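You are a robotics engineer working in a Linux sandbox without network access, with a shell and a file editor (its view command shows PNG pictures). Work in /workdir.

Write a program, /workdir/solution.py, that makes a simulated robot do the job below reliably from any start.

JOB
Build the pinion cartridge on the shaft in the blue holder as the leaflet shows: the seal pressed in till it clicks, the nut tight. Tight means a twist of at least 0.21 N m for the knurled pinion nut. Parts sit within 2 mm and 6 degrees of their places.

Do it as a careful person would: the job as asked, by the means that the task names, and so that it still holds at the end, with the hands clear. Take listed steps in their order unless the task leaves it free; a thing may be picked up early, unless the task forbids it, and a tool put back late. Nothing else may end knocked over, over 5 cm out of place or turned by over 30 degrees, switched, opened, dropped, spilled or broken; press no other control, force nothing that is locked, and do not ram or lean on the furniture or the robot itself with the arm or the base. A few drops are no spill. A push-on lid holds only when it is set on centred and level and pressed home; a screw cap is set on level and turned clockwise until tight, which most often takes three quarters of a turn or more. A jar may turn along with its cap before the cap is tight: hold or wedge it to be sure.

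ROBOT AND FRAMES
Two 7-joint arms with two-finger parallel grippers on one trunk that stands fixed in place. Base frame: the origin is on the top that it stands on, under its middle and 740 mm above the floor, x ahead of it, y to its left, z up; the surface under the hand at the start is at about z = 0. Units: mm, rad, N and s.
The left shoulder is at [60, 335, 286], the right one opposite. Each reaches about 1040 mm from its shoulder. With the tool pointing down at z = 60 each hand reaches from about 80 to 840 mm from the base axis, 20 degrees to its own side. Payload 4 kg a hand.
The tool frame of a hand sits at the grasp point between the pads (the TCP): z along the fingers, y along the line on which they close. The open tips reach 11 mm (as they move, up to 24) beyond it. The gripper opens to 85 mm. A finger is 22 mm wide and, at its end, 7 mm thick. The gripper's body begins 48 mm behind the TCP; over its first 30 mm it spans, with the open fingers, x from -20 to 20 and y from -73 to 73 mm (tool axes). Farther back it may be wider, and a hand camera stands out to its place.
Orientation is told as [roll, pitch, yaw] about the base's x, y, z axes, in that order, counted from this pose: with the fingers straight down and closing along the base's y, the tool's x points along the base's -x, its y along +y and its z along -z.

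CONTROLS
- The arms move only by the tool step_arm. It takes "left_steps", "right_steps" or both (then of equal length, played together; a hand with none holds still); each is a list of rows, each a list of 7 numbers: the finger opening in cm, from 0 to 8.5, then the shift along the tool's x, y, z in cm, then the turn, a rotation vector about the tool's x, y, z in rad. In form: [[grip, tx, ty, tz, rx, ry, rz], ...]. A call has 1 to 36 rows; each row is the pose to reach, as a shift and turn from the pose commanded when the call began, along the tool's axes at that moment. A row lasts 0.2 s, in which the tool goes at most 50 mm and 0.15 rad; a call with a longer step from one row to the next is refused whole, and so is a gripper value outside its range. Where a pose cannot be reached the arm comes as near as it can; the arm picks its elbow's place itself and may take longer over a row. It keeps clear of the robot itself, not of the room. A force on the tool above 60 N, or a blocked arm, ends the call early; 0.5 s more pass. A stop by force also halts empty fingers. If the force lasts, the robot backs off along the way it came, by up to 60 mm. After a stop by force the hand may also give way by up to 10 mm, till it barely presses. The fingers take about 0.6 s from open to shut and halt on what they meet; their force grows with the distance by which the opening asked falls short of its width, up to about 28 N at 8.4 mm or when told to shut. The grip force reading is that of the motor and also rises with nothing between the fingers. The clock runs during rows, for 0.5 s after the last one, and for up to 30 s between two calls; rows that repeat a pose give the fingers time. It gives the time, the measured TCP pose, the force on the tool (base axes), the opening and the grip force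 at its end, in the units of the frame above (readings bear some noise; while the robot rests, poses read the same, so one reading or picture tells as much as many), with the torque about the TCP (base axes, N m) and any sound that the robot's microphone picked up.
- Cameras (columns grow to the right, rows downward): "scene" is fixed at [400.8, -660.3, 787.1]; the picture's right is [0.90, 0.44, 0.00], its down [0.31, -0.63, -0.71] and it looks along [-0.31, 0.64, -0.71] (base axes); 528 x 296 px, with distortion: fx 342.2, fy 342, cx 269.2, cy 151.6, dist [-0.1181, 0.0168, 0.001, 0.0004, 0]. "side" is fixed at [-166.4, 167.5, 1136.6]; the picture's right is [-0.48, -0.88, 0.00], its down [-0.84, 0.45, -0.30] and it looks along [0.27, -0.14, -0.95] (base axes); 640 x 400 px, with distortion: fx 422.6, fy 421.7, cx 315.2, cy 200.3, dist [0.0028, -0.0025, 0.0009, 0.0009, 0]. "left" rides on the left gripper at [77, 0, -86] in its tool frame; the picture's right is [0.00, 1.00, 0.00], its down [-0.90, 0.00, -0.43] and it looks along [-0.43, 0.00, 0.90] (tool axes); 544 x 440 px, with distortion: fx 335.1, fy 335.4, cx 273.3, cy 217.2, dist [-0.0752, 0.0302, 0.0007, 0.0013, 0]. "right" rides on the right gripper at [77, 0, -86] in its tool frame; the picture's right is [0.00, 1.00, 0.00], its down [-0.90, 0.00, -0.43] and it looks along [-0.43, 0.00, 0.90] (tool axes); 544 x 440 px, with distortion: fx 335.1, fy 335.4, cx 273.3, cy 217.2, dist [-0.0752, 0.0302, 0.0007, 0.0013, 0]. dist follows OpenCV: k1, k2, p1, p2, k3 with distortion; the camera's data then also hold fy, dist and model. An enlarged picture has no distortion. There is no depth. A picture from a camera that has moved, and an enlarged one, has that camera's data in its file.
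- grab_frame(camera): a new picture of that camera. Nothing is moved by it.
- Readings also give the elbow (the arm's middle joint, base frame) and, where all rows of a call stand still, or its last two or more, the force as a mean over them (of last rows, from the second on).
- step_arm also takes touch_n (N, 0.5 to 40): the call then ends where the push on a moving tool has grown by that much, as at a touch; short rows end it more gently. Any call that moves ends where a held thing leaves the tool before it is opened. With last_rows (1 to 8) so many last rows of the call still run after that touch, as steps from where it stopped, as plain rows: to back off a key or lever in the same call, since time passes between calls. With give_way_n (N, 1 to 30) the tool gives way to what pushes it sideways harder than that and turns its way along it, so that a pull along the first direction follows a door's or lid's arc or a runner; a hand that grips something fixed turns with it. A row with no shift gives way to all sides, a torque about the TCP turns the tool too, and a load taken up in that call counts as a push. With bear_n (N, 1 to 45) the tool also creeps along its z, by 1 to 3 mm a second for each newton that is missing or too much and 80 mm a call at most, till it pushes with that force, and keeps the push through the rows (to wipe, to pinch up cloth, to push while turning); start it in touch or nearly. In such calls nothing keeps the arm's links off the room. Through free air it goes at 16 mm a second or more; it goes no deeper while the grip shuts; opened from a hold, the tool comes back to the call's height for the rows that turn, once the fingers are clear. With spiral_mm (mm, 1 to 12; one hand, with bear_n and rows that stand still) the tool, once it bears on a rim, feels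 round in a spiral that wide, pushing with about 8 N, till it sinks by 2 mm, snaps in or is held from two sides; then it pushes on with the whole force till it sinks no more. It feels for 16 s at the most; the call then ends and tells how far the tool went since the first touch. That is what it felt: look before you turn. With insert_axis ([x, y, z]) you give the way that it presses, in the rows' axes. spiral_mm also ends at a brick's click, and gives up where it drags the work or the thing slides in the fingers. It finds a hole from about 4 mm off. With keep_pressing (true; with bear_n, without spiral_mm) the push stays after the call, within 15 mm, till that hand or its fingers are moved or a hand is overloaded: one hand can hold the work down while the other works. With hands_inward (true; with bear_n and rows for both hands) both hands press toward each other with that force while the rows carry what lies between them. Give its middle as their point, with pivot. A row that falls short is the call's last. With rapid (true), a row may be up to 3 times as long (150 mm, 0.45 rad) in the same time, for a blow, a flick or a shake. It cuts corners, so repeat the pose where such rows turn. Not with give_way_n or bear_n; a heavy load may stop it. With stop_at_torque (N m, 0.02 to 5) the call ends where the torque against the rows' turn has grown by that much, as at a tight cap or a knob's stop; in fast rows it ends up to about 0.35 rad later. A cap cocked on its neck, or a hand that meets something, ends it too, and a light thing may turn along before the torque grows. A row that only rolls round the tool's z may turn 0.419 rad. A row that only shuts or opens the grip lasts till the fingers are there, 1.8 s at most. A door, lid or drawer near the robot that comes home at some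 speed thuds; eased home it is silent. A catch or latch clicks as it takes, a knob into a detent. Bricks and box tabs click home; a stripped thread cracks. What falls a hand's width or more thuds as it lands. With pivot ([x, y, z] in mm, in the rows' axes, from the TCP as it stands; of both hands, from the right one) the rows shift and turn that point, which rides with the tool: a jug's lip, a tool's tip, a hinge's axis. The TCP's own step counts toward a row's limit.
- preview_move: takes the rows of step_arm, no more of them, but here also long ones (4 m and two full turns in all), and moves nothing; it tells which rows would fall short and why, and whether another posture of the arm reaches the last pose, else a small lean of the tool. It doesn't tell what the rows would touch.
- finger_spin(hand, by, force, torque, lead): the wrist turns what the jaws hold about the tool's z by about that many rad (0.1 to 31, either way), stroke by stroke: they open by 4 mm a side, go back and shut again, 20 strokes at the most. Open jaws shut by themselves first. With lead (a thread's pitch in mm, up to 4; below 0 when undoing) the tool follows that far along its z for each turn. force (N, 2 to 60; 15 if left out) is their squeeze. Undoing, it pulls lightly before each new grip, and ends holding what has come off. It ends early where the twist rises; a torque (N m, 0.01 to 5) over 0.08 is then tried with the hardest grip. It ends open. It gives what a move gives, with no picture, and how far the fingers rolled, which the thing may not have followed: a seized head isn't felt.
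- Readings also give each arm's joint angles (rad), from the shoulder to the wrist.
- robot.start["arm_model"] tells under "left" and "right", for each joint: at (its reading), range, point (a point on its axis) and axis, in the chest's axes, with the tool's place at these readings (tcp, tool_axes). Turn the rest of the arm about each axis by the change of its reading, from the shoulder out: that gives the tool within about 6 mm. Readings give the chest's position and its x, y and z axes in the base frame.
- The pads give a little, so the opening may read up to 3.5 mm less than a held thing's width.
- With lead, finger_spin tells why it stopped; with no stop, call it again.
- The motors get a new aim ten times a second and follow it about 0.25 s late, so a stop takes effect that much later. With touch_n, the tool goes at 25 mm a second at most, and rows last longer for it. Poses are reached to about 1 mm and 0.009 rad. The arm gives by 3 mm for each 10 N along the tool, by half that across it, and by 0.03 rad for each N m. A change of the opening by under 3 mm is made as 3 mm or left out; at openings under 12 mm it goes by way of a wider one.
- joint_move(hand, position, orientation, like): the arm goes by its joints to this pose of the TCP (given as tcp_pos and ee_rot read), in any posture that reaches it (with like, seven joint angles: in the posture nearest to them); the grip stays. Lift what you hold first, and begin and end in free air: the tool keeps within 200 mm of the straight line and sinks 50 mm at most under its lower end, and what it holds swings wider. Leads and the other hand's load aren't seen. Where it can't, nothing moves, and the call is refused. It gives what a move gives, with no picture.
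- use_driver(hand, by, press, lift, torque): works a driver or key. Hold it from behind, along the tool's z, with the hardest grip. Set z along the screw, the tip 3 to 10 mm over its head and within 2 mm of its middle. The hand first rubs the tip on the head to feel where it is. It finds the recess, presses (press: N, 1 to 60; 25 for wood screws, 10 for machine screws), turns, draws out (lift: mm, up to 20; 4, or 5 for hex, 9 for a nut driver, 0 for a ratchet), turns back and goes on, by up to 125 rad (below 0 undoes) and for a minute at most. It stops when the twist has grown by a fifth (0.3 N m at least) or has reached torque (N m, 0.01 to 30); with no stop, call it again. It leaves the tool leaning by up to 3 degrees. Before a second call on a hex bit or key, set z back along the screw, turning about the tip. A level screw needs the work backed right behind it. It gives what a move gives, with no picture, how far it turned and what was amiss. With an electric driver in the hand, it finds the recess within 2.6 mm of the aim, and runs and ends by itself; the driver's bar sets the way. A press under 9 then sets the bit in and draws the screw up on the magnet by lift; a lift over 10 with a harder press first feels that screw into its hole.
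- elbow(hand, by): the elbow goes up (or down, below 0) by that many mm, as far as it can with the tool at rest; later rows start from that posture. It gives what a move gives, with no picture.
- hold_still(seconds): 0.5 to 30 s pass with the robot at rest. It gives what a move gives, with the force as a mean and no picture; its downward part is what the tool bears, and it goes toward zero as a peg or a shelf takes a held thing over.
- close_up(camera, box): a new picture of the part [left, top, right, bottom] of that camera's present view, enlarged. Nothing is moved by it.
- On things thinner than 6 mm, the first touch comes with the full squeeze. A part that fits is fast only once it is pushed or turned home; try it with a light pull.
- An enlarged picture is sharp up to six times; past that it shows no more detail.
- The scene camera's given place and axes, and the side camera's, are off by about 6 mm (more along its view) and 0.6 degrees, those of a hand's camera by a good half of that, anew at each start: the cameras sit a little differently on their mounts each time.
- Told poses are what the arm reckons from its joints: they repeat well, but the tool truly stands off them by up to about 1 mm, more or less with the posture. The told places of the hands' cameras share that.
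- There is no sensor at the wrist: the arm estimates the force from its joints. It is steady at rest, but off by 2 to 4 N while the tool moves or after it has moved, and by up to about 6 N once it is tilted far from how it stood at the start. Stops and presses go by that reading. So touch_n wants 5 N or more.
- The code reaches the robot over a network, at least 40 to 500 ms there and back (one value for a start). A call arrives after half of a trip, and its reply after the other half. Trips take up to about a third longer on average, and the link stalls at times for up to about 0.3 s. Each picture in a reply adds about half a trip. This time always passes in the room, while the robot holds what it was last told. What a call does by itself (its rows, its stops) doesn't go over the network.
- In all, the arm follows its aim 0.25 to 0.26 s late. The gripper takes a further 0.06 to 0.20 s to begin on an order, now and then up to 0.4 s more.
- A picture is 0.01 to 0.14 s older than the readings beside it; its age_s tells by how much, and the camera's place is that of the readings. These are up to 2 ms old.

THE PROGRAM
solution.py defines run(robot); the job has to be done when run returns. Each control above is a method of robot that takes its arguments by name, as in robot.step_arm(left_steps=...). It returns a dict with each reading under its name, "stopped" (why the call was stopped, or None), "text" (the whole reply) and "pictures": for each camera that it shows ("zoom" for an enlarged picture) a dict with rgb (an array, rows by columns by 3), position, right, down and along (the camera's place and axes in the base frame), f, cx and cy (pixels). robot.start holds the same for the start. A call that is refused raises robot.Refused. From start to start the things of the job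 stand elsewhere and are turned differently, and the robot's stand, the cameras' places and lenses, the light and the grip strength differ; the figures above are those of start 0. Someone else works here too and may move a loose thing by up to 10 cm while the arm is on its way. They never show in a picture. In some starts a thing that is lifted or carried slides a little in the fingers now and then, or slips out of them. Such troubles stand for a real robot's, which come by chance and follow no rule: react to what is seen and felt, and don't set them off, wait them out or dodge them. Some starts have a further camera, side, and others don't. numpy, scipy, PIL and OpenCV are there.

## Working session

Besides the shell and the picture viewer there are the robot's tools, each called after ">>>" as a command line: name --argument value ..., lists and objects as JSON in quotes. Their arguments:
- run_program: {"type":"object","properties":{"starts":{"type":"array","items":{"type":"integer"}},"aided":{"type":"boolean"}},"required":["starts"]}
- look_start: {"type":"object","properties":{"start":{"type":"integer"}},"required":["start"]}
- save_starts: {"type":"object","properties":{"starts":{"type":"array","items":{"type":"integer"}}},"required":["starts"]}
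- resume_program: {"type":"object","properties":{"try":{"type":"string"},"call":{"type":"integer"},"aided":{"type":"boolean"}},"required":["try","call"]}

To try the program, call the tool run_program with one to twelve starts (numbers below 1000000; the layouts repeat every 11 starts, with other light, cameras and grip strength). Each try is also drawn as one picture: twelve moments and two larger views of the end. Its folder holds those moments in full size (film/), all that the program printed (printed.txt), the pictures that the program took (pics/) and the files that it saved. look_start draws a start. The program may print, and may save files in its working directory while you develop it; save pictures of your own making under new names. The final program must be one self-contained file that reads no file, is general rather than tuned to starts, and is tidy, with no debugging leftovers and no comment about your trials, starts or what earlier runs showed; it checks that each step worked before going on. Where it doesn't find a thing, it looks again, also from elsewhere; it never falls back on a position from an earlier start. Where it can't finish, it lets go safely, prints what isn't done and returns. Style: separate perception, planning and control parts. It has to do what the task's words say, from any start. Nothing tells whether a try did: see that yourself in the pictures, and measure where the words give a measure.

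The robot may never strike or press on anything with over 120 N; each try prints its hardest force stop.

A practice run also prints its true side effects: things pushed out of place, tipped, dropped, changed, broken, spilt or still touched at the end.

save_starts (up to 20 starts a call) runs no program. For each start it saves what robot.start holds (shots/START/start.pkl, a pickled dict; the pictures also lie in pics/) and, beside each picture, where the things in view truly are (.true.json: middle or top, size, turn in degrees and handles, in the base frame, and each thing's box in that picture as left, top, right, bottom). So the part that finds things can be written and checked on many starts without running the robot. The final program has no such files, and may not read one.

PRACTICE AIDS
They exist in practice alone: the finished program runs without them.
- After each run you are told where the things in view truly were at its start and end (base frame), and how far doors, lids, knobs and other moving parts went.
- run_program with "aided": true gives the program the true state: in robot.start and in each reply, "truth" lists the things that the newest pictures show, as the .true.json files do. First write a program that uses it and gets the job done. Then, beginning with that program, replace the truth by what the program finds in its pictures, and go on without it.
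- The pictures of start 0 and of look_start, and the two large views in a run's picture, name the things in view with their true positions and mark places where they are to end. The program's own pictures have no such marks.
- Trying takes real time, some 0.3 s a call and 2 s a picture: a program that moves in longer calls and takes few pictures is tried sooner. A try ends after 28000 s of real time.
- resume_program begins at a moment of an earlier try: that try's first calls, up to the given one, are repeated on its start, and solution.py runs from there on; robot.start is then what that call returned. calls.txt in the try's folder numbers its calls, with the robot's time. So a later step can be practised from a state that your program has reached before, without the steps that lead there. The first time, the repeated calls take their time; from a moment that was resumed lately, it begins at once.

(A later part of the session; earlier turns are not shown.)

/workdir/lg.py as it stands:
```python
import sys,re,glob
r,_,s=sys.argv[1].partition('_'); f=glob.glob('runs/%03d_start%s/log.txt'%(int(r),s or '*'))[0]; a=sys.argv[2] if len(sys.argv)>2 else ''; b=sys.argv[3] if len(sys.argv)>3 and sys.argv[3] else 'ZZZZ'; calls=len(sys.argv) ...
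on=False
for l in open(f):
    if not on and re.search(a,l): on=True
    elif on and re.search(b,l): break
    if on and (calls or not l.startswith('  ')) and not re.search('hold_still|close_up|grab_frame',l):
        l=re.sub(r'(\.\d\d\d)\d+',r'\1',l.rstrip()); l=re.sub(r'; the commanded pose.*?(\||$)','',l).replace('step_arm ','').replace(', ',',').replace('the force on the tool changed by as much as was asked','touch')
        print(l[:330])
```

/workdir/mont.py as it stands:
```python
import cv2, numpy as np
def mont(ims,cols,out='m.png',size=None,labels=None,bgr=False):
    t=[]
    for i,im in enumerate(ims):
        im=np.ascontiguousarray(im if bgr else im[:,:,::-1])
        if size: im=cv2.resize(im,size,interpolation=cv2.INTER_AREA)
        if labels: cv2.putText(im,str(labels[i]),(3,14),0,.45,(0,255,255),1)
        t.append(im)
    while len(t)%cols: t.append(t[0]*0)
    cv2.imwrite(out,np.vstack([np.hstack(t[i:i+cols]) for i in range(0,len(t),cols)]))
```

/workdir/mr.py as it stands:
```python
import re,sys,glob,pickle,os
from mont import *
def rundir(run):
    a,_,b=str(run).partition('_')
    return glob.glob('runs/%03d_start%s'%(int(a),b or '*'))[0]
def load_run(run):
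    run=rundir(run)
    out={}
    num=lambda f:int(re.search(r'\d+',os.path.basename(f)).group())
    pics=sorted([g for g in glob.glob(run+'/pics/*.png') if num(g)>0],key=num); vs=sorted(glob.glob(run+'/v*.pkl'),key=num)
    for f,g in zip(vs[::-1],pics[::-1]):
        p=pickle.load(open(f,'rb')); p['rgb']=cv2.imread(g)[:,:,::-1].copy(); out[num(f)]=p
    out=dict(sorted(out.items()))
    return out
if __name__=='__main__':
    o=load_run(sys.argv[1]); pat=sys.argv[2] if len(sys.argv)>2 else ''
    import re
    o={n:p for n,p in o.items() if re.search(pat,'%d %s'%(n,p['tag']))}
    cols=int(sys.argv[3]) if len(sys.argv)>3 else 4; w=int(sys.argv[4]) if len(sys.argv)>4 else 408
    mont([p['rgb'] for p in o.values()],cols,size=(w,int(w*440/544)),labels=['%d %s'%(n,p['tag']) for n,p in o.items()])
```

>>> run_program --starts '[156,157,158,159,160,161,162,163,164,165,166,167]' --aided true

```text
start 156: the program ran to its end; ended at 887 s after 478 calls; force stops 0; side effects: none; picture: runs/057_start156/film.png
truly, at the start (base frame, mm): brass depth shim middle [223.0, -292.0, 16.0], turned 81.0 degrees; large bearing cone middle [250.0, -22.0, 8.0], turned 69.0 degrees; large bearing cup middle [138.0, -144.0, 7.0], turned 74.0 degrees; black spacer sleeve middle [52.0, -219.0, 11.0], turned 116.0 degrees; red bearing cage middle [-5.0, -131.0, 30.0], turned 99.0 degrees; small bearing cup middle [113.0, 74.0, 6.0], turned 93.0 degrees; small bearing cone middle [163.0, 234.0, 8.0], turned 112.0 degrees; black oil slinger middle [233.0, -230.0, 16.0], turned 81.0 degrees; splined drive flange middle [-16.0, 129.0, 13.0], turned 100.0 degrees; pinion washer middle [241.0, -173.0, 17.0], turned 81.0 degrees; green oil seal middle [222.0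, 143.0, 6.0], turned 98.0 degrees; knurled pinion nut middle [315.0, 121.0, 8.0], turned 66.0 degrees
truly, at the end (base frame, mm): brass depth shim middle [120.0, -20.0, 39.0], turned 32.0 degrees; large bearing cone middle [120.0, -20.0, 47.0], turned 39.0 degrees; large bearing cup middle [120.0, -19.0, 49.0], turned 64.0 degrees; black spacer sleeve middle [120.0, -20.0, 66.0], turned 101.0 degrees; red bearing cage middle [120.0, -20.0, 73.0], turned 79.0 degrees; small bearing cup middle [120.0, -19.0, 83.0], turned 77.0 degrees; small bearing cone middle [120.0, -20.0, 85.0], turned 144.0 degrees; black oil slinger middle [120.0, -20.0, 93.0], turned 47.0 degrees; splined drive flange middle [120.0, -20.0, 106.0], turned 78.0 degrees; pinion washer middle [120.0, -20.0, 120.0], turned 45.0 degrees; green oil seal middle [120.0, -20.0, 101.0], turned 96.0 degrees; knurled pinion nut middle [120.0, -20.0, 129.0], turned -173.0 degrees; pinion shaft middle [120.0, -20.0, 70.0], turned 82.0 degrees; shim board middle [233.0, -230.0, 8.0], turned 81.0 degrees; pinion leaflet middle [-196.0, 39.0, 133.0], turned 83.0 degrees
The cartridge is built.

start 157: the program ran to its end; ended at 844 s after 463 calls; force stops 0; side effects: none; picture: runs/057_start157/film.png
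truly, at the start (base frame, mm): brass depth shim middle [315.0, -193.0, 16.0], turned 83.0 degrees; large bearing cone middle [323.0, 5.0, 8.0], turned 78.0 degrees; large bearing cup middle [90.0, -76.0, 7.0], turned 118.0 degrees; black spacer sleeve middle [147.0, -293.0, 11.0], turned 117.0 degrees; red bearing cage middle [101.0, -188.0, 30.0], turned 96.0 degrees; small bearing cup middle [202.0, 110.0, 6.0], turned 106.0 degrees; small bearing cone middle [124.0, 195.0, 8.0], turned 96.0 degrees; black oil slinger middle [323.0, -131.0, 16.0], turned 83.0 degrees; splined drive flange middle [9.0, 193.0, 13.0], turned 113.0 degrees; pinion washer middle [330.0, -74.0, 17.0], turned 83.0 degrees; green oil seal middle [285.0, 208.0, 6.0], turned 95.0 degrees; knurled pinion nut middle [283.0, 274.0, 8.0], turned 104.0 degrees; shim board middle [323.0, -131.0, 8.0], turned 83.0 degrees
truly, at the end (base frame, mm): brass depth shim middle [170.0, 30.0, 39.0], turned 47.0 degrees; large bearing cone middle [170.0, 29.0, 47.0], turned 38.0 degrees; large bearing cup middle [170.0, 30.0, 49.0], turned 114.0 degrees; black spacer sleeve middle [170.0, 29.0, 66.0], turned 79.0 degrees; red bearing cage middle [170.0, 30.0, 74.0], turned 81.0 degrees; small bearing cup middle [170.0, 30.0, 83.0], turned 126.0 degrees; small bearing cone middle [170.0, 29.0, 85.0], turned 65.0 degrees; black oil slinger middle [170.0, 29.0, 93.0], turned 42.0 degrees; splined drive flange middle [170.0, 30.0, 106.0], turned 78.0 degrees; pinion washer middle [170.0, 30.0, 120.0], turned 112.0 degrees; green oil seal middle [170.0, 30.0, 101.0], turned 88.0 degrees; knurled pinion nut middle [170.0, 30.0, 129.0], turned -136.0 degrees; pinion shaft middle [170.0, 30.0, 70.0], turned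 82.0 degrees; shim board middle [323.0, -131.0, 8.0], turned 83.0 degrees; pinion leaflet middle [-159.0, -25.0, 133.0], turned 89.0 degrees
The cartridge is built.

start 158: the program ran to its end; ended at 1015 s after 588 calls; force stops 0; side effects: none; picture: runs/057_start158/film.png
truly, at the start (base frame, mm): brass depth shim middle [57.0, -105.0, 16.0], turned -88.0 degrees; large bearing cone middle [140.0, -233.0, 8.0], turned -102.0 degrees; large bearing cup middle [246.0, -100.0, 7.0], turned -108.0 degrees; black spacer sleeve middle [271.0, 12.0, 11.0], turned -52.0 degrees; red bearing cage middle [241.0, -213.0, 30.0], turned -89.0 degrees; small bearing cup middle [246.0, -427.0, 6.0], turned -59.0 degrees; small bearing cone middle [140.0, -547.0, 8.0], turned -82.0 degrees; black oil slinger middle [59.0, -167.0, 16.0], turned -88.0 degrees; splined drive flange middle [228.0, -523.0, 13.0], turned -82.0 degrees; pinion washer middle [61.0, -225.0, 17.0], turned -88.0 degrees; green oil seal middle [62.0, -436.0, 6.0], turned -59.0 degrees; knurled pinion nut middle [11.0, -598.0, 8.0], turned -126.0 degrees; pinion leaflet middle [458.0, -408.0, 133.0], turned -77.0 degrees; pinion shaft middle [180.0, -330.0, 70.0], turned -90.0 degrees
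truly, at the end (base frame, mm): brass depth shim middle [180.0, -330.0, 39.0], turned -46.0 degrees; large bearing cone middle [180.0, -330.0, 47.0], turned -98.0 degrees; large bearing cup middle [180.0, -330.0, 49.0], turned -89.0 degrees; black spacer sleeve middle [180.0, -330.0, 66.0], turned 35.0 degrees; red bearing cage middle [180.0, -330.0, 74.0], turned -41.0 degrees; small bearing cup middle [180.0, -330.0, 83.0], turned -85.0 degrees; small bearing cone middle [180.0, -330.0, 85.0], turned -107.0 degrees; black oil slinger middle [180.0, -330.0, 93.0], turned -54.0 degrees; splined drive flange middle [180.0, -330.0, 106.0], turned -160.0 degrees; pinion washer middle [180.0, -330.0, 120.0], turned -74.0 degrees; green oil seal middle [180.0, -330.0, 101.0], turned 11.0 degrees; knurled pinion nut middle [180.0, -330.0, 129.0], turned 101.0 degrees; pinion shaft middle [180.0, -330.0, 70.0], turned -96.0 degrees; shim board middle [59.0, -167.0, 8.0], turned -88.0 degrees; pinion leaflet middle [458.0, -408.0, 133.0], turned -77.0 degrees
Trying to fit the large bearing cone: the fingers met something on the way down.
Trying to fit the large bearing cone: the fingers met something on the way down.
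Trying to fit the spacer sleeve: the spacer sleeve slipped out of the fingers.
The cartridge is built.

start 159: the program ran to its end; ended at 698 s after 354 calls; force stops 0; side effects: none; picture: runs/057_start159/film.png
truly, at the start (base frame, mm): brass depth shim middle [246.0, -166.0, 16.0], turned 101.0 degrees; large bearing cone middle [261.0, 38.0, 8.0], turned 51.0 degrees; large bearing cup middle [21.0, -220.0, 7.0], turned 99.0 degrees; black spacer sleeve middle [185.0, -234.0, 11.0], turned 84.0 degrees; red bearing cage middle [-6.0, -107.0, 30.0], turned 86.0 degrees; small bearing cup middle [164.0, 153.0, 6.0], turned 103.0 degrees; small bearing cone middle [170.0, 279.0, 8.0], turned 115.0 degrees; black oil slinger middle [234.0, -106.0, 16.0], turned 101.0 degrees; splined drive flange middle [47.0, 208.0, 13.0], turned 121.0 degrees; pinion washer middle [224.0, -49.0, 17.0], turned 101.0 degrees; green oil seal middle [270.0, 138.0, 6.0], turned 110.0 degrees; knurled pinion nut middle [263.0, 318.0, 8.0], turned 83.0 degrees; shim board middle [234.0, -106.0, 8.0], turned 101.0 degrees
truly, at the end (base frame, mm): brass depth shim middle [120.0, 30.0, 39.0], turned 71.0 degrees; large bearing cone middle [120.0, 30.0, 47.0], turned 16.0 degrees; large bearing cup middle [120.0, 30.0, 49.0], turned 83.0 degrees; black spacer sleeve middle [120.0, 30.0, 66.0], turned 59.0 degrees; red bearing cage middle [120.0, 29.0, 74.0], turned 149.0 degrees; small bearing cup middle [252.0, 103.0, 12.0], turned -58.0 degrees; small bearing cone middle [170.0, 279.0, 8.0], turned 115.0 degrees; black oil slinger middle [230.0, -104.0, 16.0], turned 97.0 degrees; splined drive flange middle [47.0, 208.0, 13.0], turned 121.0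 degrees; pinion washer middle [223.0, -47.0, 17.0], turned 97.0 degrees; green oil seal middle [270.0, 138.0, 6.0], turned 110.0 degrees; knurled pinion nut middle [263.0, 318.0, 8.0], turned 83.0 degrees; pinion shaft middle [120.0, 30.0, 70.0], turned 90.0 degrees; shim board middle [230.0, -104.0, 8.0], turned 97.0 degrees
Trying to fit the small bearing cup: the small bearing cup slipped out of the fingers.
Trying to fit the small bearing cup: it is no longer where it was.
Trying to fit the small bearing cup: it is no longer where it was.
Trying to fit the small bearing cup: it is no longer where it was.
Trying to fit the small bearing cup: it is no longer where it was.
Trying to fit the small bearing cup: the fingers closed to 29 mm, which is not its width.
Trying to fit the small bearing cup: it is no longer where it was.
Trying to fit the small bearing cup: it is no longer where it was.
Not done: fit the small bearing cup, fit the small bearing cone, fit the oil slinger, fit the oil seal, press the seal in, fit the drive flange, fit the washer, fit the nut, tighten the nut.

start 160: the program ran to its end; ended at 965 s after 506 calls; force stops 0; side effects: none; picture: runs/057_start160/film.png
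truly, at the start (base frame, mm): brass depth shim middle [274.0, -258.0, 16.0], turned 82.0 degrees; large bearing cone middle [175.0, -83.0, 8.0], turned 83.0 degrees; large bearing cup middle [193.0, -181.0, 7.0], turned 99.0 degrees; black spacer sleeve middle [12.0, -257.0, 11.0], turned 80.0 degrees; red bearing cage middle [58.0, -151.0, 30.0], turned 73.0 degrees; small bearing cup middle [236.0, 33.0, 6.0], turned 104.0 degrees; small bearing cone middle [165.0, 270.0, 8.0], turned 104.0 degrees; black oil slinger middle [283.0, -196.0, 16.0], turned 82.0 degrees; splined drive flange middle [75.0, 185.0, 13.0], turned 90.0 degrees; pinion washer middle [291.0, -139.0, 17.0], turned 82.0 degrees; green oil seal middle [188.0, 194.0, 6.0], turned 86.0 degrees; knurled pinion nut middle [152.0, 333.0, 8.0], turned 86.0 degrees; shim board middle [283.0, -196.0, 8.0], turned 82.0 degrees
truly, at the end (base frame, mm): brass depth shim middle [120.0, 30.0, 39.0], turned 45.0 degrees; large bearing cone middle [120.0, 30.0, 47.0], turned 73.0 degrees; large bearing cup middle [120.0, 30.0, 49.0], turned 68.0 degrees; black spacer sleeve middle [120.0, 30.0, 66.0], turned 14.0 degrees; red bearing cage middle [120.0, 30.0, 73.0], turned 80.0 degrees; small bearing cup middle [120.0, 30.0, 83.0], turned 121.0 degrees; small bearing cone middle [120.0, 30.0, 85.0], turned 130.0 degrees; black oil slinger middle [120.0, 30.0, 93.0], turned 32.0 degrees; splined drive flange middle [120.0, 30.0, 106.0], turned -163.0 degrees; pinion washer middle [120.0, 30.0, 120.0], turned 107.0 degrees; green oil seal middle [120.0, 30.0, 101.0], turned 95.0 degrees; knurled pinion nut middle [120.0, 30.0, 129.0], turned -60.0 degrees; pinion shaft middle [120.0, 30.0, 70.0],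 turned 81.0 degrees; shim board middle [283.0, -196.0, 8.0], turned 82.0 degrees; pinion leaflet middle [-209.0, -33.0, 133.0], turned 96.0 degrees
Trying to fit the small bearing cup: the small bearing cup slipped out of the fingers.
Trying to fit the small bearing cone: the small bearing cone slipped out of the fingers.
Trying to fit the oil seal: the oil seal slipped out of the fingers.
Trying to fit the drive flange: the drive flange slipped out of the fingers.
The cartridge is built.

start 161: the program ran to its end; ended at 921 s after 446 calls; force stops 0; side effects: none; picture: runs/057_start161/film.png
truly, at the start (base frame, mm): brass depth shim middle [341.0, -322.0, 16.0], turned 87.0 degrees; large bearing cone middle [269.0, -73.0, 8.0], turned 72.0 degrees; large bearing cup middle [169.0, -187.0, 7.0], turned 71.0 degrees; black spacer sleeve middle [198.0, -349.0, 11.0], turned 126.0 degrees; red bearing cage middle [56.0, -189.0, 30.0], turned 70.0 degrees; small bearing cup middle [154.0, 67.0, 6.0], turned 63.0 degrees; small bearing cone middle [75.0, 228.0, 8.0], turned 95.0 degrees; black oil slinger middle [345.0, -260.0, 16.0], turned 87.0 degrees; splined drive flange middle [40.0, 129.0, 13.0], turned 77.0 degrees; pinion washer middle [349.0, -202.0, 17.0], turned 87.0 degrees; green oil seal middle [273.0, 104.0, 6.0], turned 109.0 degrees; knurled pinion nut middle [198.0, 291.0, 8.0], turned 92.0 degrees; shim board middle [345.0, -260.0, 8.0], turned 87.0 degrees; pinion shaft middle [170.0, -20.0, 70.0], turned 90.0 degrees
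truly, at the end (base frame, mm): brass depth shim middle [170.0, -20.0, 39.0], turned -178.0 degrees; large bearing cone middle [170.0, -20.0, 47.0], turned 76.0 degrees; large bearing cup middle [170.0, -20.0, 49.0], turned 110.0 degrees; black spacer sleeve middle [170.0, -19.0, 66.0], turned 96.0 degrees; red bearing cage middle [170.0, -20.0, 74.0], turned 79.0 degrees; small bearing cup middle [170.0, -20.0, 83.0], turned 79.0 degrees; small bearing cone middle [170.0, -19.0, 85.0], turned 4.0 degrees; black oil slinger middle [170.0, -20.0, 93.0], turned 111.0 degrees; splined drive flange middle [170.0, -20.0, 106.0], turned 78.0 degrees; pinion washer middle [170.0, -20.0, 120.0], turned 87.0 degrees; green oil seal middle [170.0, -20.0, 101.0], turned 78.0 degrees; knurled pinion nut middle [170.0, -20.0, 129.0], turned -170.0 degrees; pinion shaft middle [170.0, -20.0, 70.0], turned 82.0 degrees; pinion leaflet middle [-174.0, -31.0, 133.0], turned 92.0 degrees; shim board middle [345.0, -260.0, 8.0], turned 87.0 degrees; bolt bin middle [500.0, 705.0, 420.0], turned 0.0 degrees
The cartridge is built.

start 162: the program ran to its end; ended at 977 s after 480 calls; force stops 0; side effects: none; picture: runs/057_start162/film.png
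truly, at the start (base frame, mm): brass depth shim middle [294.0, -203.0, 16.0], turned 86.0 degrees; large bearing cone middle [284.0, 15.0, 8.0], turned 93.0 degrees; large bearing cup middle [185.0, -135.0, 7.0], turned 78.0 degrees; black spacer sleeve middle [277.0, -264.0, 11.0], turned 100.0 degrees; red bearing cage middle [20.0, -148.0, 30.0], turned 107.0 degrees; small bearing cup middle [113.0, 160.0, 6.0], turned 115.0 degrees; small bearing cone middle [181.0, 285.0, 8.0], turned 121.0 degrees; black oil slinger middle [298.0, -142.0, 16.0], turned 86.0 degrees; splined drive flange middle [14.0, 99.0, 13.0], turned 56.0 degrees; pinion washer middle [302.0, -84.0, 17.0], turned 86.0 degrees; green oil seal middle [231.0, 89.0, 6.0], turned 88.0 degrees; knurled pinion nut middle [315.0, 205.0, 8.0], turned 98.0 degrees; shim board middle [298.0, -142.0, 8.0], turned 86.0 degrees; pinion shaft middle [120.0, 30.0, 70.0], turned 90.0 degrees
truly, at the end (base frame, mm): brass depth shim middle [120.0, 30.0, 39.0], turned 52.0 degrees; large bearing cone middle [120.0, 30.0, 47.0], turned 98.0 degrees; large bearing cup middle [120.0, 30.0, 49.0], turned 60.0 degrees; black spacer sleeve middle [120.0, 30.0, 66.0], turned 48.0 degrees; red bearing cage middle [121.0, 31.0, 74.0], turned 82.0 degrees; small bearing cup middle [121.0, 31.0, 83.0], turned 145.0 degrees; small bearing cone middle [120.0, 30.0, 85.0], turned 141.0 degrees; black oil slinger middle [120.0, 30.0, 93.0], turned 86.0 degrees; splined drive flange middle [120.0, 30.0, 106.0], turned 21.0 degrees; pinion washer middle [120.0, 30.0, 120.0], turned 96.0 degrees; green oil seal middle [121.0, 31.0, 101.0], turned 99.0 degrees; knurled pinion nut middle [120.0, 30.0, 129.0], turned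 -27.0 degrees; pinion shaft middle [120.0, 30.0, 70.0], turned 85.0 degrees; shim board middle [298.0, -142.0, 8.0], turned 86.0 degrees; pinion leaflet middle [-204.0, 22.0, 133.0], turned 94.0 degrees
Trying to fit the large bearing cone: the large bearing cone slipped out of the fingers.
The cartridge is built.

start 163: the program ran to its end; ended at 907 s after 441 calls; force stops 0; side effects: none; picture: runs/057_start163/film.png
truly, at the start (base frame, mm): brass depth shim middle [266.0, -231.0, 16.0], turned 76.0 degrees; large bearing cone middle [169.0, -152.0, 8.0], turned 120.0 degrees; large bearing cup middle [31.0, -109.0, 7.0], turned 89.0 degrees; black spacer sleeve middle [170.0, -234.0, 11.0], turned 68.0 degrees; red bearing cage middle [26.0, -227.0, 30.0], turned 92.0 degrees; small bearing cup middle [235.0, 0.0, 6.0], turned 102.0 degrees; small bearing cone middle [55.0, 201.0, 8.0], turned 99.0 degrees; black oil slinger middle [281.0, -171.0, 16.0], turned 76.0 degrees; splined drive flange middle [13.0, 117.0, 13.0], turned 118.0 degrees; pinion washer middle [294.0, -114.0, 17.0], turned 76.0 degrees; green oil seal middle [254.0, 167.0, 6.0], turned 104.0 degrees; knurled pinion nut middle [175.0, 161.0, 8.0], turned 93.0 degrees; shim board middle [281.0, -171.0, 8.0], turned 76.0 degrees
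truly, at the end (base frame, mm): brass depth shim middle [120.0, -20.0, 39.0], turned 25.0 degrees; large bearing cone middle [120.0, -20.0, 47.0], turned 86.0 degrees; large bearing cup middle [120.0, -20.0, 49.0], turned 75.0 degrees; black spacer sleeve middle [120.0, -20.0, 66.0], turned 14.0 degrees; red bearing cage middle [120.0, -20.0, 74.0], turned 3.0 degrees; small bearing cup middle [120.0, -20.0, 83.0], turned 59.0 degrees; small bearing cone middle [120.0, -20.0, 85.0], turned 112.0 degrees; black oil slinger middle [120.0, -20.0, 93.0], turned 32.0 degrees; splined drive flange middle [120.0, -20.0, 106.0], turned 80.0 degrees; pinion washer middle [120.0, -20.0, 120.0], turned 82.0 degrees; green oil seal middle [120.0, -20.0, 101.0], turned 102.0 degrees; knurled pinion nut middle [120.0, -20.0, 129.0], turned -80.0 degrees; pinion shaft middle [120.0, -20.0, 70.0], turned 84.0 degrees; shim board middle [281.0, -171.0, 8.0], turned 76.0 degrees; pinion leaflet middle [-179.0, -46.0, 133.0], turned 89.0 degrees; bolt bin middle [450.0, 705.0, 420.0], turned 0.0 degrees
Trying to fit the oil seal: the oil seal slipped out of the fingers.
The cartridge is built.

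start 164: the program ran to its end; ended at 899 s after 469 calls; force stops 0; side effects: none; picture: runs/057_start164/film.png
truly, at the start (base frame, mm): brass depth shim middle [319.0, -270.0, 16.0], turned 73.0 degrees; large bearing cone middle [190.0, -173.0, 8.0], turned 84.0 degrees; large bearing cup middle [225.0, -259.0, 7.0], turned 89.0 degrees; black spacer sleeve middle [316.0, -349.0, 11.0], turned 84.0 degrees; red bearing cage middle [43.0, -132.0, 30.0], turned 74.0 degrees; small bearing cup middle [171.0, 142.0, 6.0], turned 92.0 degrees; small bearing cone middle [85.0, 226.0, 8.0], turned 60.0 degrees; black oil slinger middle [336.0, -211.0, 16.0], turned 73.0 degrees; splined drive flange middle [21.0, 126.0, 13.0], turned 103.0 degrees; pinion washer middle [353.0, -155.0, 17.0], turned 73.0 degrees; green oil seal middle [341.0, 76.0, 6.0], turned 108.0 degrees; knurled pinion nut middle [271.0, 236.0, 8.0], turned 65.0 degrees; shim board middle [336.0, -211.0, 8.0], turned 73.0 degrees; pinion shaft middle [170.0, -20.0, 70.0], turned 90.0 degrees
truly, at the end (base frame, mm): brass depth shim middle [170.0, -20.0, 39.0], turned 118.0 degrees; large bearing cone middle [170.0, -20.0, 47.0], turned 98.0 degrees; large bearing cup middle [170.0, -20.0, 49.0], turned 127.0 degrees; black spacer sleeve middle [170.0, -20.0, 66.0], turned 132.0 degrees; red bearing cage middle [170.0, -20.0, 73.0], turned 81.0 degrees; small bearing cup middle [170.0, -20.0, 83.0], turned 37.0 degrees; small bearing cone middle [170.0, -20.0, 85.0], turned -26.0 degrees; black oil slinger middle [170.0, -20.0, 93.0], turned 81.0 degrees; splined drive flange middle [170.0, -20.0, 106.0], turned 80.0 degrees; pinion washer middle [170.0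, -21.0, 120.0], turned 78.0 degrees; green oil seal middle [170.0, -20.0, 101.0], turned 82.0 degrees; knurled pinion nut middle [170.0, -20.0, 129.0], turned -99.0 degrees; pinion shaft middle [170.0, -20.0, 70.0], turned 84.0 degrees; shim board middle [336.0, -211.0, 8.0], turned 73.0 degrees; pinion leaflet middle [-170.0, -41.0, 133.0], turned 86.0 degrees; bolt bin middle [500.0, 705.0, 420.0], turned 0.0 degrees
The cartridge is built.

start 165: the program ran to its end; ended at 1018 s after 480 calls; force stops 0; side effects: none; picture: runs/057_start165/film.png
truly, at the start (base frame, mm): brass depth shim middle [57.0, 237.0, 16.0], turned -101.0 degrees; large bearing cone middle [201.0, 56.0, 8.0], turned -56.0 degrees; large bearing cup middle [142.0, 145.0, 7.0], turned -68.0 degrees; black spacer sleeve middle [163.0, 240.0, 11.0], turned -126.0 degrees; red bearing cage middle [319.0, 92.0, 30.0], turned -87.0 degrees; small bearing cup middle [164.0, -121.0, 6.0], turned -93.0 degrees; small bearing cone middle [151.0, -262.0, 8.0], turned -102.0 degrees; black oil slinger middle [45.0, 176.0, 16.0], turned -101.0 degrees; splined drive flange middle [255.0, -227.0, 13.0], turned -62.0 degrees; pinion washer middle [33.0, 119.0, 17.0], turned -101.0 degrees; green oil seal middle [90.0, -81.0, 6.0], turned -75.0 degrees; knurled pinion nut middle [158.0, -329.0, 8.0], turned -62.0 degrees; pinion leaflet middle [514.0, -67.0, 133.0], turned -84.0 degrees; pinion shaft middle [180.0, -30.0, 70.0], turned -90.0 degrees; white tray middle [305.0, 585.0, 13.0], turned -90.0 degrees; shim board middle [45.0, 176.0, 8.0], turned -101.0 degrees
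truly, at the end (base frame, mm): brass depth shim middle [180.0, -30.0, 39.0], turned -109.0 degrees; large bearing cone middle [180.0, -30.0, 47.0], turned -56.0 degrees; large bearing cup middle [180.0, -30.0, 49.0], turned -86.0 degrees; black spacer sleeve middle [179.0, -30.0, 66.0], turned 156.0 degrees; red bearing cage middle [180.0, -30.0, 73.0], turned -99.0 degrees; small bearing cup middle [180.0, -30.0, 83.0], turned -166.0 degrees; small bearing cone middle [180.0, -30.0, 85.0], turned -47.0 degrees; black oil slinger middle [180.0, -30.0, 93.0], turned -142.0 degrees; splined drive flange middle [180.0, -30.0, 106.0], turned -40.0 degrees; pinion washer middle [180.0, -30.0, 120.0], turned -102.0 degrees; green oil seal middle [180.0, -30.0, 101.0], turned -83.0 degrees; knurled pinion nut middle [180.0, -30.0, 129.0], turned 97.0 degrees; pinion shaft middle [180.0, -30.0, 70.0], turned -96.0 degrees; shim board middle [45.0, 176.0, 8.0], turned -101.0 degrees; pinion leaflet middle [514.0, -67.0, 133.0], turned -84.0 degrees
Trying to fit the small bearing cup: the small bearing cup slipped out of the fingers.
The cartridge is built.

start 166: the program ran to its end; ended at 1076 s after 529 calls; force stops 0; side effects: none; picture: runs/057_start166/film.png
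truly, at the start (base frame, mm): brass depth shim middle [33.0, -110.0, 16.0], turned -75.0 degrees; large bearing cone middle [146.0, -348.0, 8.0], turned -88.0 degrees; large bearing cup middle [232.0, -185.0, 7.0], turned -84.0 degrees; black spacer sleeve middle [232.0, -91.0, 11.0], turned -122.0 degrees; red bearing cage middle [251.0, -283.0, 30.0], turned -67.0 degrees; small bearing cup middle [211.0, -522.0, 6.0], turned -83.0 degrees; small bearing cone middle [124.0, -670.0, 8.0], turned -90.0 degrees; black oil slinger middle [49.0, -170.0, 16.0], turned -75.0 degrees; splined drive flange middle [266.0, -608.0, 13.0], turned -117.0 degrees; pinion washer middle [64.0, -226.0, 17.0], turned -75.0 degrees; green oil seal middle [57.0, -519.0, 6.0], turned -118.0 degrees; knurled pinion nut middle [4.0, -652.0, 8.0], turned -91.0 degrees; pinion leaflet middle [506.0, -463.0, 133.0], turned -83.0 degrees; pinion shaft middle [180.0, -430.0, 70.0], turned -90.0 degrees
truly, at the end (base frame, mm): brass depth shim middle [180.0, -429.0, 39.0], turned -19.0 degrees; large bearing cone middle [180.0, -430.0, 47.0], turned -142.0 degrees; large bearing cup middle [180.0, -430.0, 49.0], turned -83.0 degrees; black spacer sleeve middle [180.0, -429.0, 66.0], turned -81.0 degrees; red bearing cage middle [180.0, -430.0, 74.0], turned -40.0 degrees; small bearing cup middle [180.0, -430.0, 83.0], turned -62.0 degrees; small bearing cone middle [180.0, -429.0, 85.0], turned -129.0 degrees; black oil slinger middle [180.0, -429.0, 93.0], turned -22.0 degrees; splined drive flange middle [180.0, -430.0, 106.0], turned 139.0 degrees; pinion washer middle [180.0, -429.0, 120.0], turned -63.0 degrees; green oil seal middle [180.0, -430.0, 101.0], turned -98.0 degrees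; knurled pinion nut middle [180.0, -430.0, 129.0], turned 80.0 degrees; pinion shaft middle [180.0, -430.0, 70.0], turned -97.0 degrees; pinion leaflet middle [506.0, -463.0, 133.0], turned -83.0 degrees; shim board middle [49.0, -170.0, 8.0], turned -75.0 degrees
The cartridge is built.

start 167: the program ran to its end; ended at 816 s after 453 calls; force stops 0; side effects: none; picture: runs/057_start167/film.png
truly, at the start (base frame, mm): brass depth shim middle [223.0, -292.0, 16.0], turned 81.0 degrees; large bearing cone middle [250.0, -22.0, 8.0], turned 69.0 degrees; large bearing cup middle [138.0, -144.0, 7.0], turned 74.0 degrees; black spacer sleeve middle [52.0, -219.0, 11.0], turned 116.0 degrees; red bearing cage middle [-5.0, -131.0, 30.0], turned 99.0 degrees; small bearing cup middle [113.0, 74.0, 6.0], turned 93.0 degrees; small bearing cone middle [163.0, 234.0, 8.0], turned 112.0 degrees; black oil slinger middle [233.0, -230.0, 16.0], turned 81.0 degrees; splined drive flange middle [-16.0, 129.0, 13.0], turned 100.0 degrees; pinion washer middle [241.0, -173.0, 17.0], turned 81.0 degrees; green oil seal middle [222.0, 143.0, 6.0], turned 98.0 degrees; knurled pinion nut middle [315.0, 121.0, 8.0], turned 66.0 degrees
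truly, at the end (base frame, mm): brass depth shim middle [120.0, -20.0, 39.0], turned 31.0 degrees; large bearing cone middle [120.0, -20.0, 47.0], turned 39.0 degrees; large bearing cup middle [120.0, -20.0, 49.0], turned 57.0 degrees; black spacer sleeve middle [120.0, -20.0, 66.0], turned 101.0 degrees; red bearing cage middle [120.0, -20.0, 73.0], turned 80.0 degrees; small bearing cup middle [120.0, -20.0, 83.0], turned 42.0 degrees; small bearing cone middle [120.0, -20.0, 85.0], turned 129.0 degrees; black oil slinger middle [120.0, -20.0, 93.0], turned 47.0 degrees; splined drive flange middle [120.0, -20.0, 106.0], turned 78.0 degrees; pinion washer middle [120.0, -20.0, 120.0], turned 46.0 degrees; green oil seal middle [120.0, -20.0, 101.0], turned 97.0 degrees; knurled pinion nut middle [120.0, -20.0, 129.0], turned -172.0 degrees; pinion shaft middle [120.0, -20.0, 70.0], turned 82.0 degrees; shim board middle [233.0, -230.0, 8.0], turned 81.0 degrees; pinion leaflet middle [-196.0, 39.0, 133.0], turned 83.0 degrees; washer bin middle [650.0, 705.0, 420.0], turned 0.0 degrees
The cartridge is built.
```

```bash
cd /workdir && python3 lg.py 57_159 "DONE fit the bearing cage" "" | cut -c1-220 | head -90; python3 mr.py 57_159 'small bearing cup' 5 360
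```

```text
===== DONE fit the bearing cage ck 6 call 201 t 337.0 cpu 28
pick left -0.698 0.524 0.671 [0.47,0.68,-0.57,2.14,0.23,0.94,2.63]
loose [164.09,153.11,0.51] 0.982 [0.990,0.980]
loose [164.17,153.03,0.33] 0.943 [0.970,0.910]
TROUBLE fit the small bearing cup the small bearing cup slipped out of the fingers
survey left [173.07,151.74,407.22] None
recognise [168.7,8.18,0.0] small bearing cup 75 0.496 [0.540] 0.0
survey right [123.77,-14.17,410.1] None
recognise [252.58,105.16,0.0] small bearing cup 0.0 0.528 [0.540,0.529] -0.793
recognise [252.58,105.16,0.0] small bearing cup 112 0.5 [0.430,0.479] -4.623
recognise [252.58,105.16,0.0] small bearing cup 75 0.464 [0.5] 0.0
recognise [252.57,105.63,0.0] small bearing cup 0.0 0.611 [0.680,0.589] 3.3
recognise [252.57,105.63,0.0] small bearing cup 112 0.47 [0.379,0.419] -1.574
examined 0.0 None [252.23,102.85,3.3] 0.611
pick left -2.094 0.524 0.819 [1.27,0.61,0.0,2.07,0.49,0.89,-2.71]
loose [251.61,101.15,-0.94] 0.38 [0.340,0.419]
TROUBLE fit the small bearing cup it is no longer where it was
survey left [211.86,129.12,404.6] None
recognise [170.32,64.18,0.0] small bearing cup 75 0.487 [0.529] 0.0
recognise [-34.23,26.28,0.0] small bearing cup 75 0.488 [0.529] 0.0
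survey left [239.88,61.22,368.1] None
recognise [251.08,103.66,0.0] small bearing cup 0.0 0.921 [0.949,0.970] 4.872
examined 0.0 None [251.94,101.35,-1.27] 0.333
TROUBLE fit the small bearing cup it is no longer where it was
survey left [207.03,79.07,388.74] None
recognise [251.85,102.67,0.0] small bearing cup 0.0 0.644 [0.75,0.589] 2.787
recognise [251.85,102.67,0.0] small bearing cup 112 0.471 [0.400,0.389] 0.647
examined 0.0 None [250.92,101.12,-0.54] 0.364
TROUBLE fit the small bearing cup it is no longer where it was
survey left [244.99,19.03,380.13] None
recognise [251.2,104.86,0.0] small bearing cup 0.0 0.614 [0.689,0.639] 6.364
recognise [251.2,104.86,0.0] small bearing cup 112 0.476 [0.400,0.439] -3.403
examined 0.0 None [251.25,100.81,1.89] 0.376
TROUBLE fit the small bearing cup it is no longer where it was
survey left [321.97,122.41,407.85] None
recognise [58.28,13.07,0.0] small bearing cup 75 0.49 [0.529] 0.0
recognise [82.49,11.55,0.0] small bearing cup 75 0.472 [0.509] 0.0
recognise [103.71,81.24,0.0] small bearing cup 75 0.473 [0.509] 0.0
recognise [226.45,-21.8,0.0] washer 0.0 0.935 [0.930,0.970] 13.328
survey left [222.09,117.37,395.68] None
recognise [97.19,80.83,0.0] small bearing cup 75 0.481 [0.519] 0.0
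survey right [215.18,-149.13,387.63] None
recognise [246.99,-163.65,0.0] small bearing cup 75 0.645 [0.689] 0.0
recognise [246.99,-162.03,0.0] small bearing cup 75 0.737 [0.779] 0.0
examined 75 4.922 [246.99,-167.69,0.0] 0.737
pick left 8.063 -0.262 2.127 [1.23,0.91,0.0,1.1,0.03,1.39,0.12]
TROUBLE fit the small bearing cup the fingers closed to 29 mm,which is not its width
survey left [204.51,-177.29,364.2] None
recognise [252.58,105.71,0.0] small bearing cup 75 0.676 [0.720] 0.0
recognise [249.34,95.2,0.0] small bearing cup 0.0 0.857 [0.910,0.879] 5.124
recognise [249.34,95.2,0.0] small bearing cup 112 0.502 [0.419,0.460] -2.331
examined 0.0 None [251.74,102.45,5.12] 0.857
pick left -1.92 0.524 0.991 [1.22,0.64,0.0,2.01,0.41,0.95,-2.75]
loose [249.24,101.26,-0.89] 0.298 [0.300,0.300]
TROUBLE fit the small bearing cup it is no longer where it was
survey left [306.51,68.77,390.73] None
recognise [222.07,-18.92,0.0] washer 0.0 0.917 [0.870,0.990] 13.733
survey left [225.24,17.04,407.05] None
recognise [252.29,102.96,0.0] large bearing cup 0.0 0.455 [0.469,0.449] -0.371
recognise [252.29,102.96,0.0] small bearing cup 0.0 0.706 [0.819,0.740] 9.062
recognise [252.29,102.96,0.0] small bearing cup 112 0.494 [0.439,0.419] -2.088
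recognise [252.05,103.5,-0.0] small bearing cup 0.0 0.586 [0.629,0.579] 2.486
recognise [252.05,103.5,-0.0] small bearing cup 112 0.452 [0.340,0.419] -1.063
examined 0.0 None [251.88,102.58,2.49] 0.586
pick left -2.094 0.454 2.34 [1.23,0.57,0.0,2.11,0.47,0.83,-2.66]
loose [251.28,100.39,0.61] 0.336 [0.430,0.239]
TROUBLE fit the small bearing cup it is no longer where it was
```

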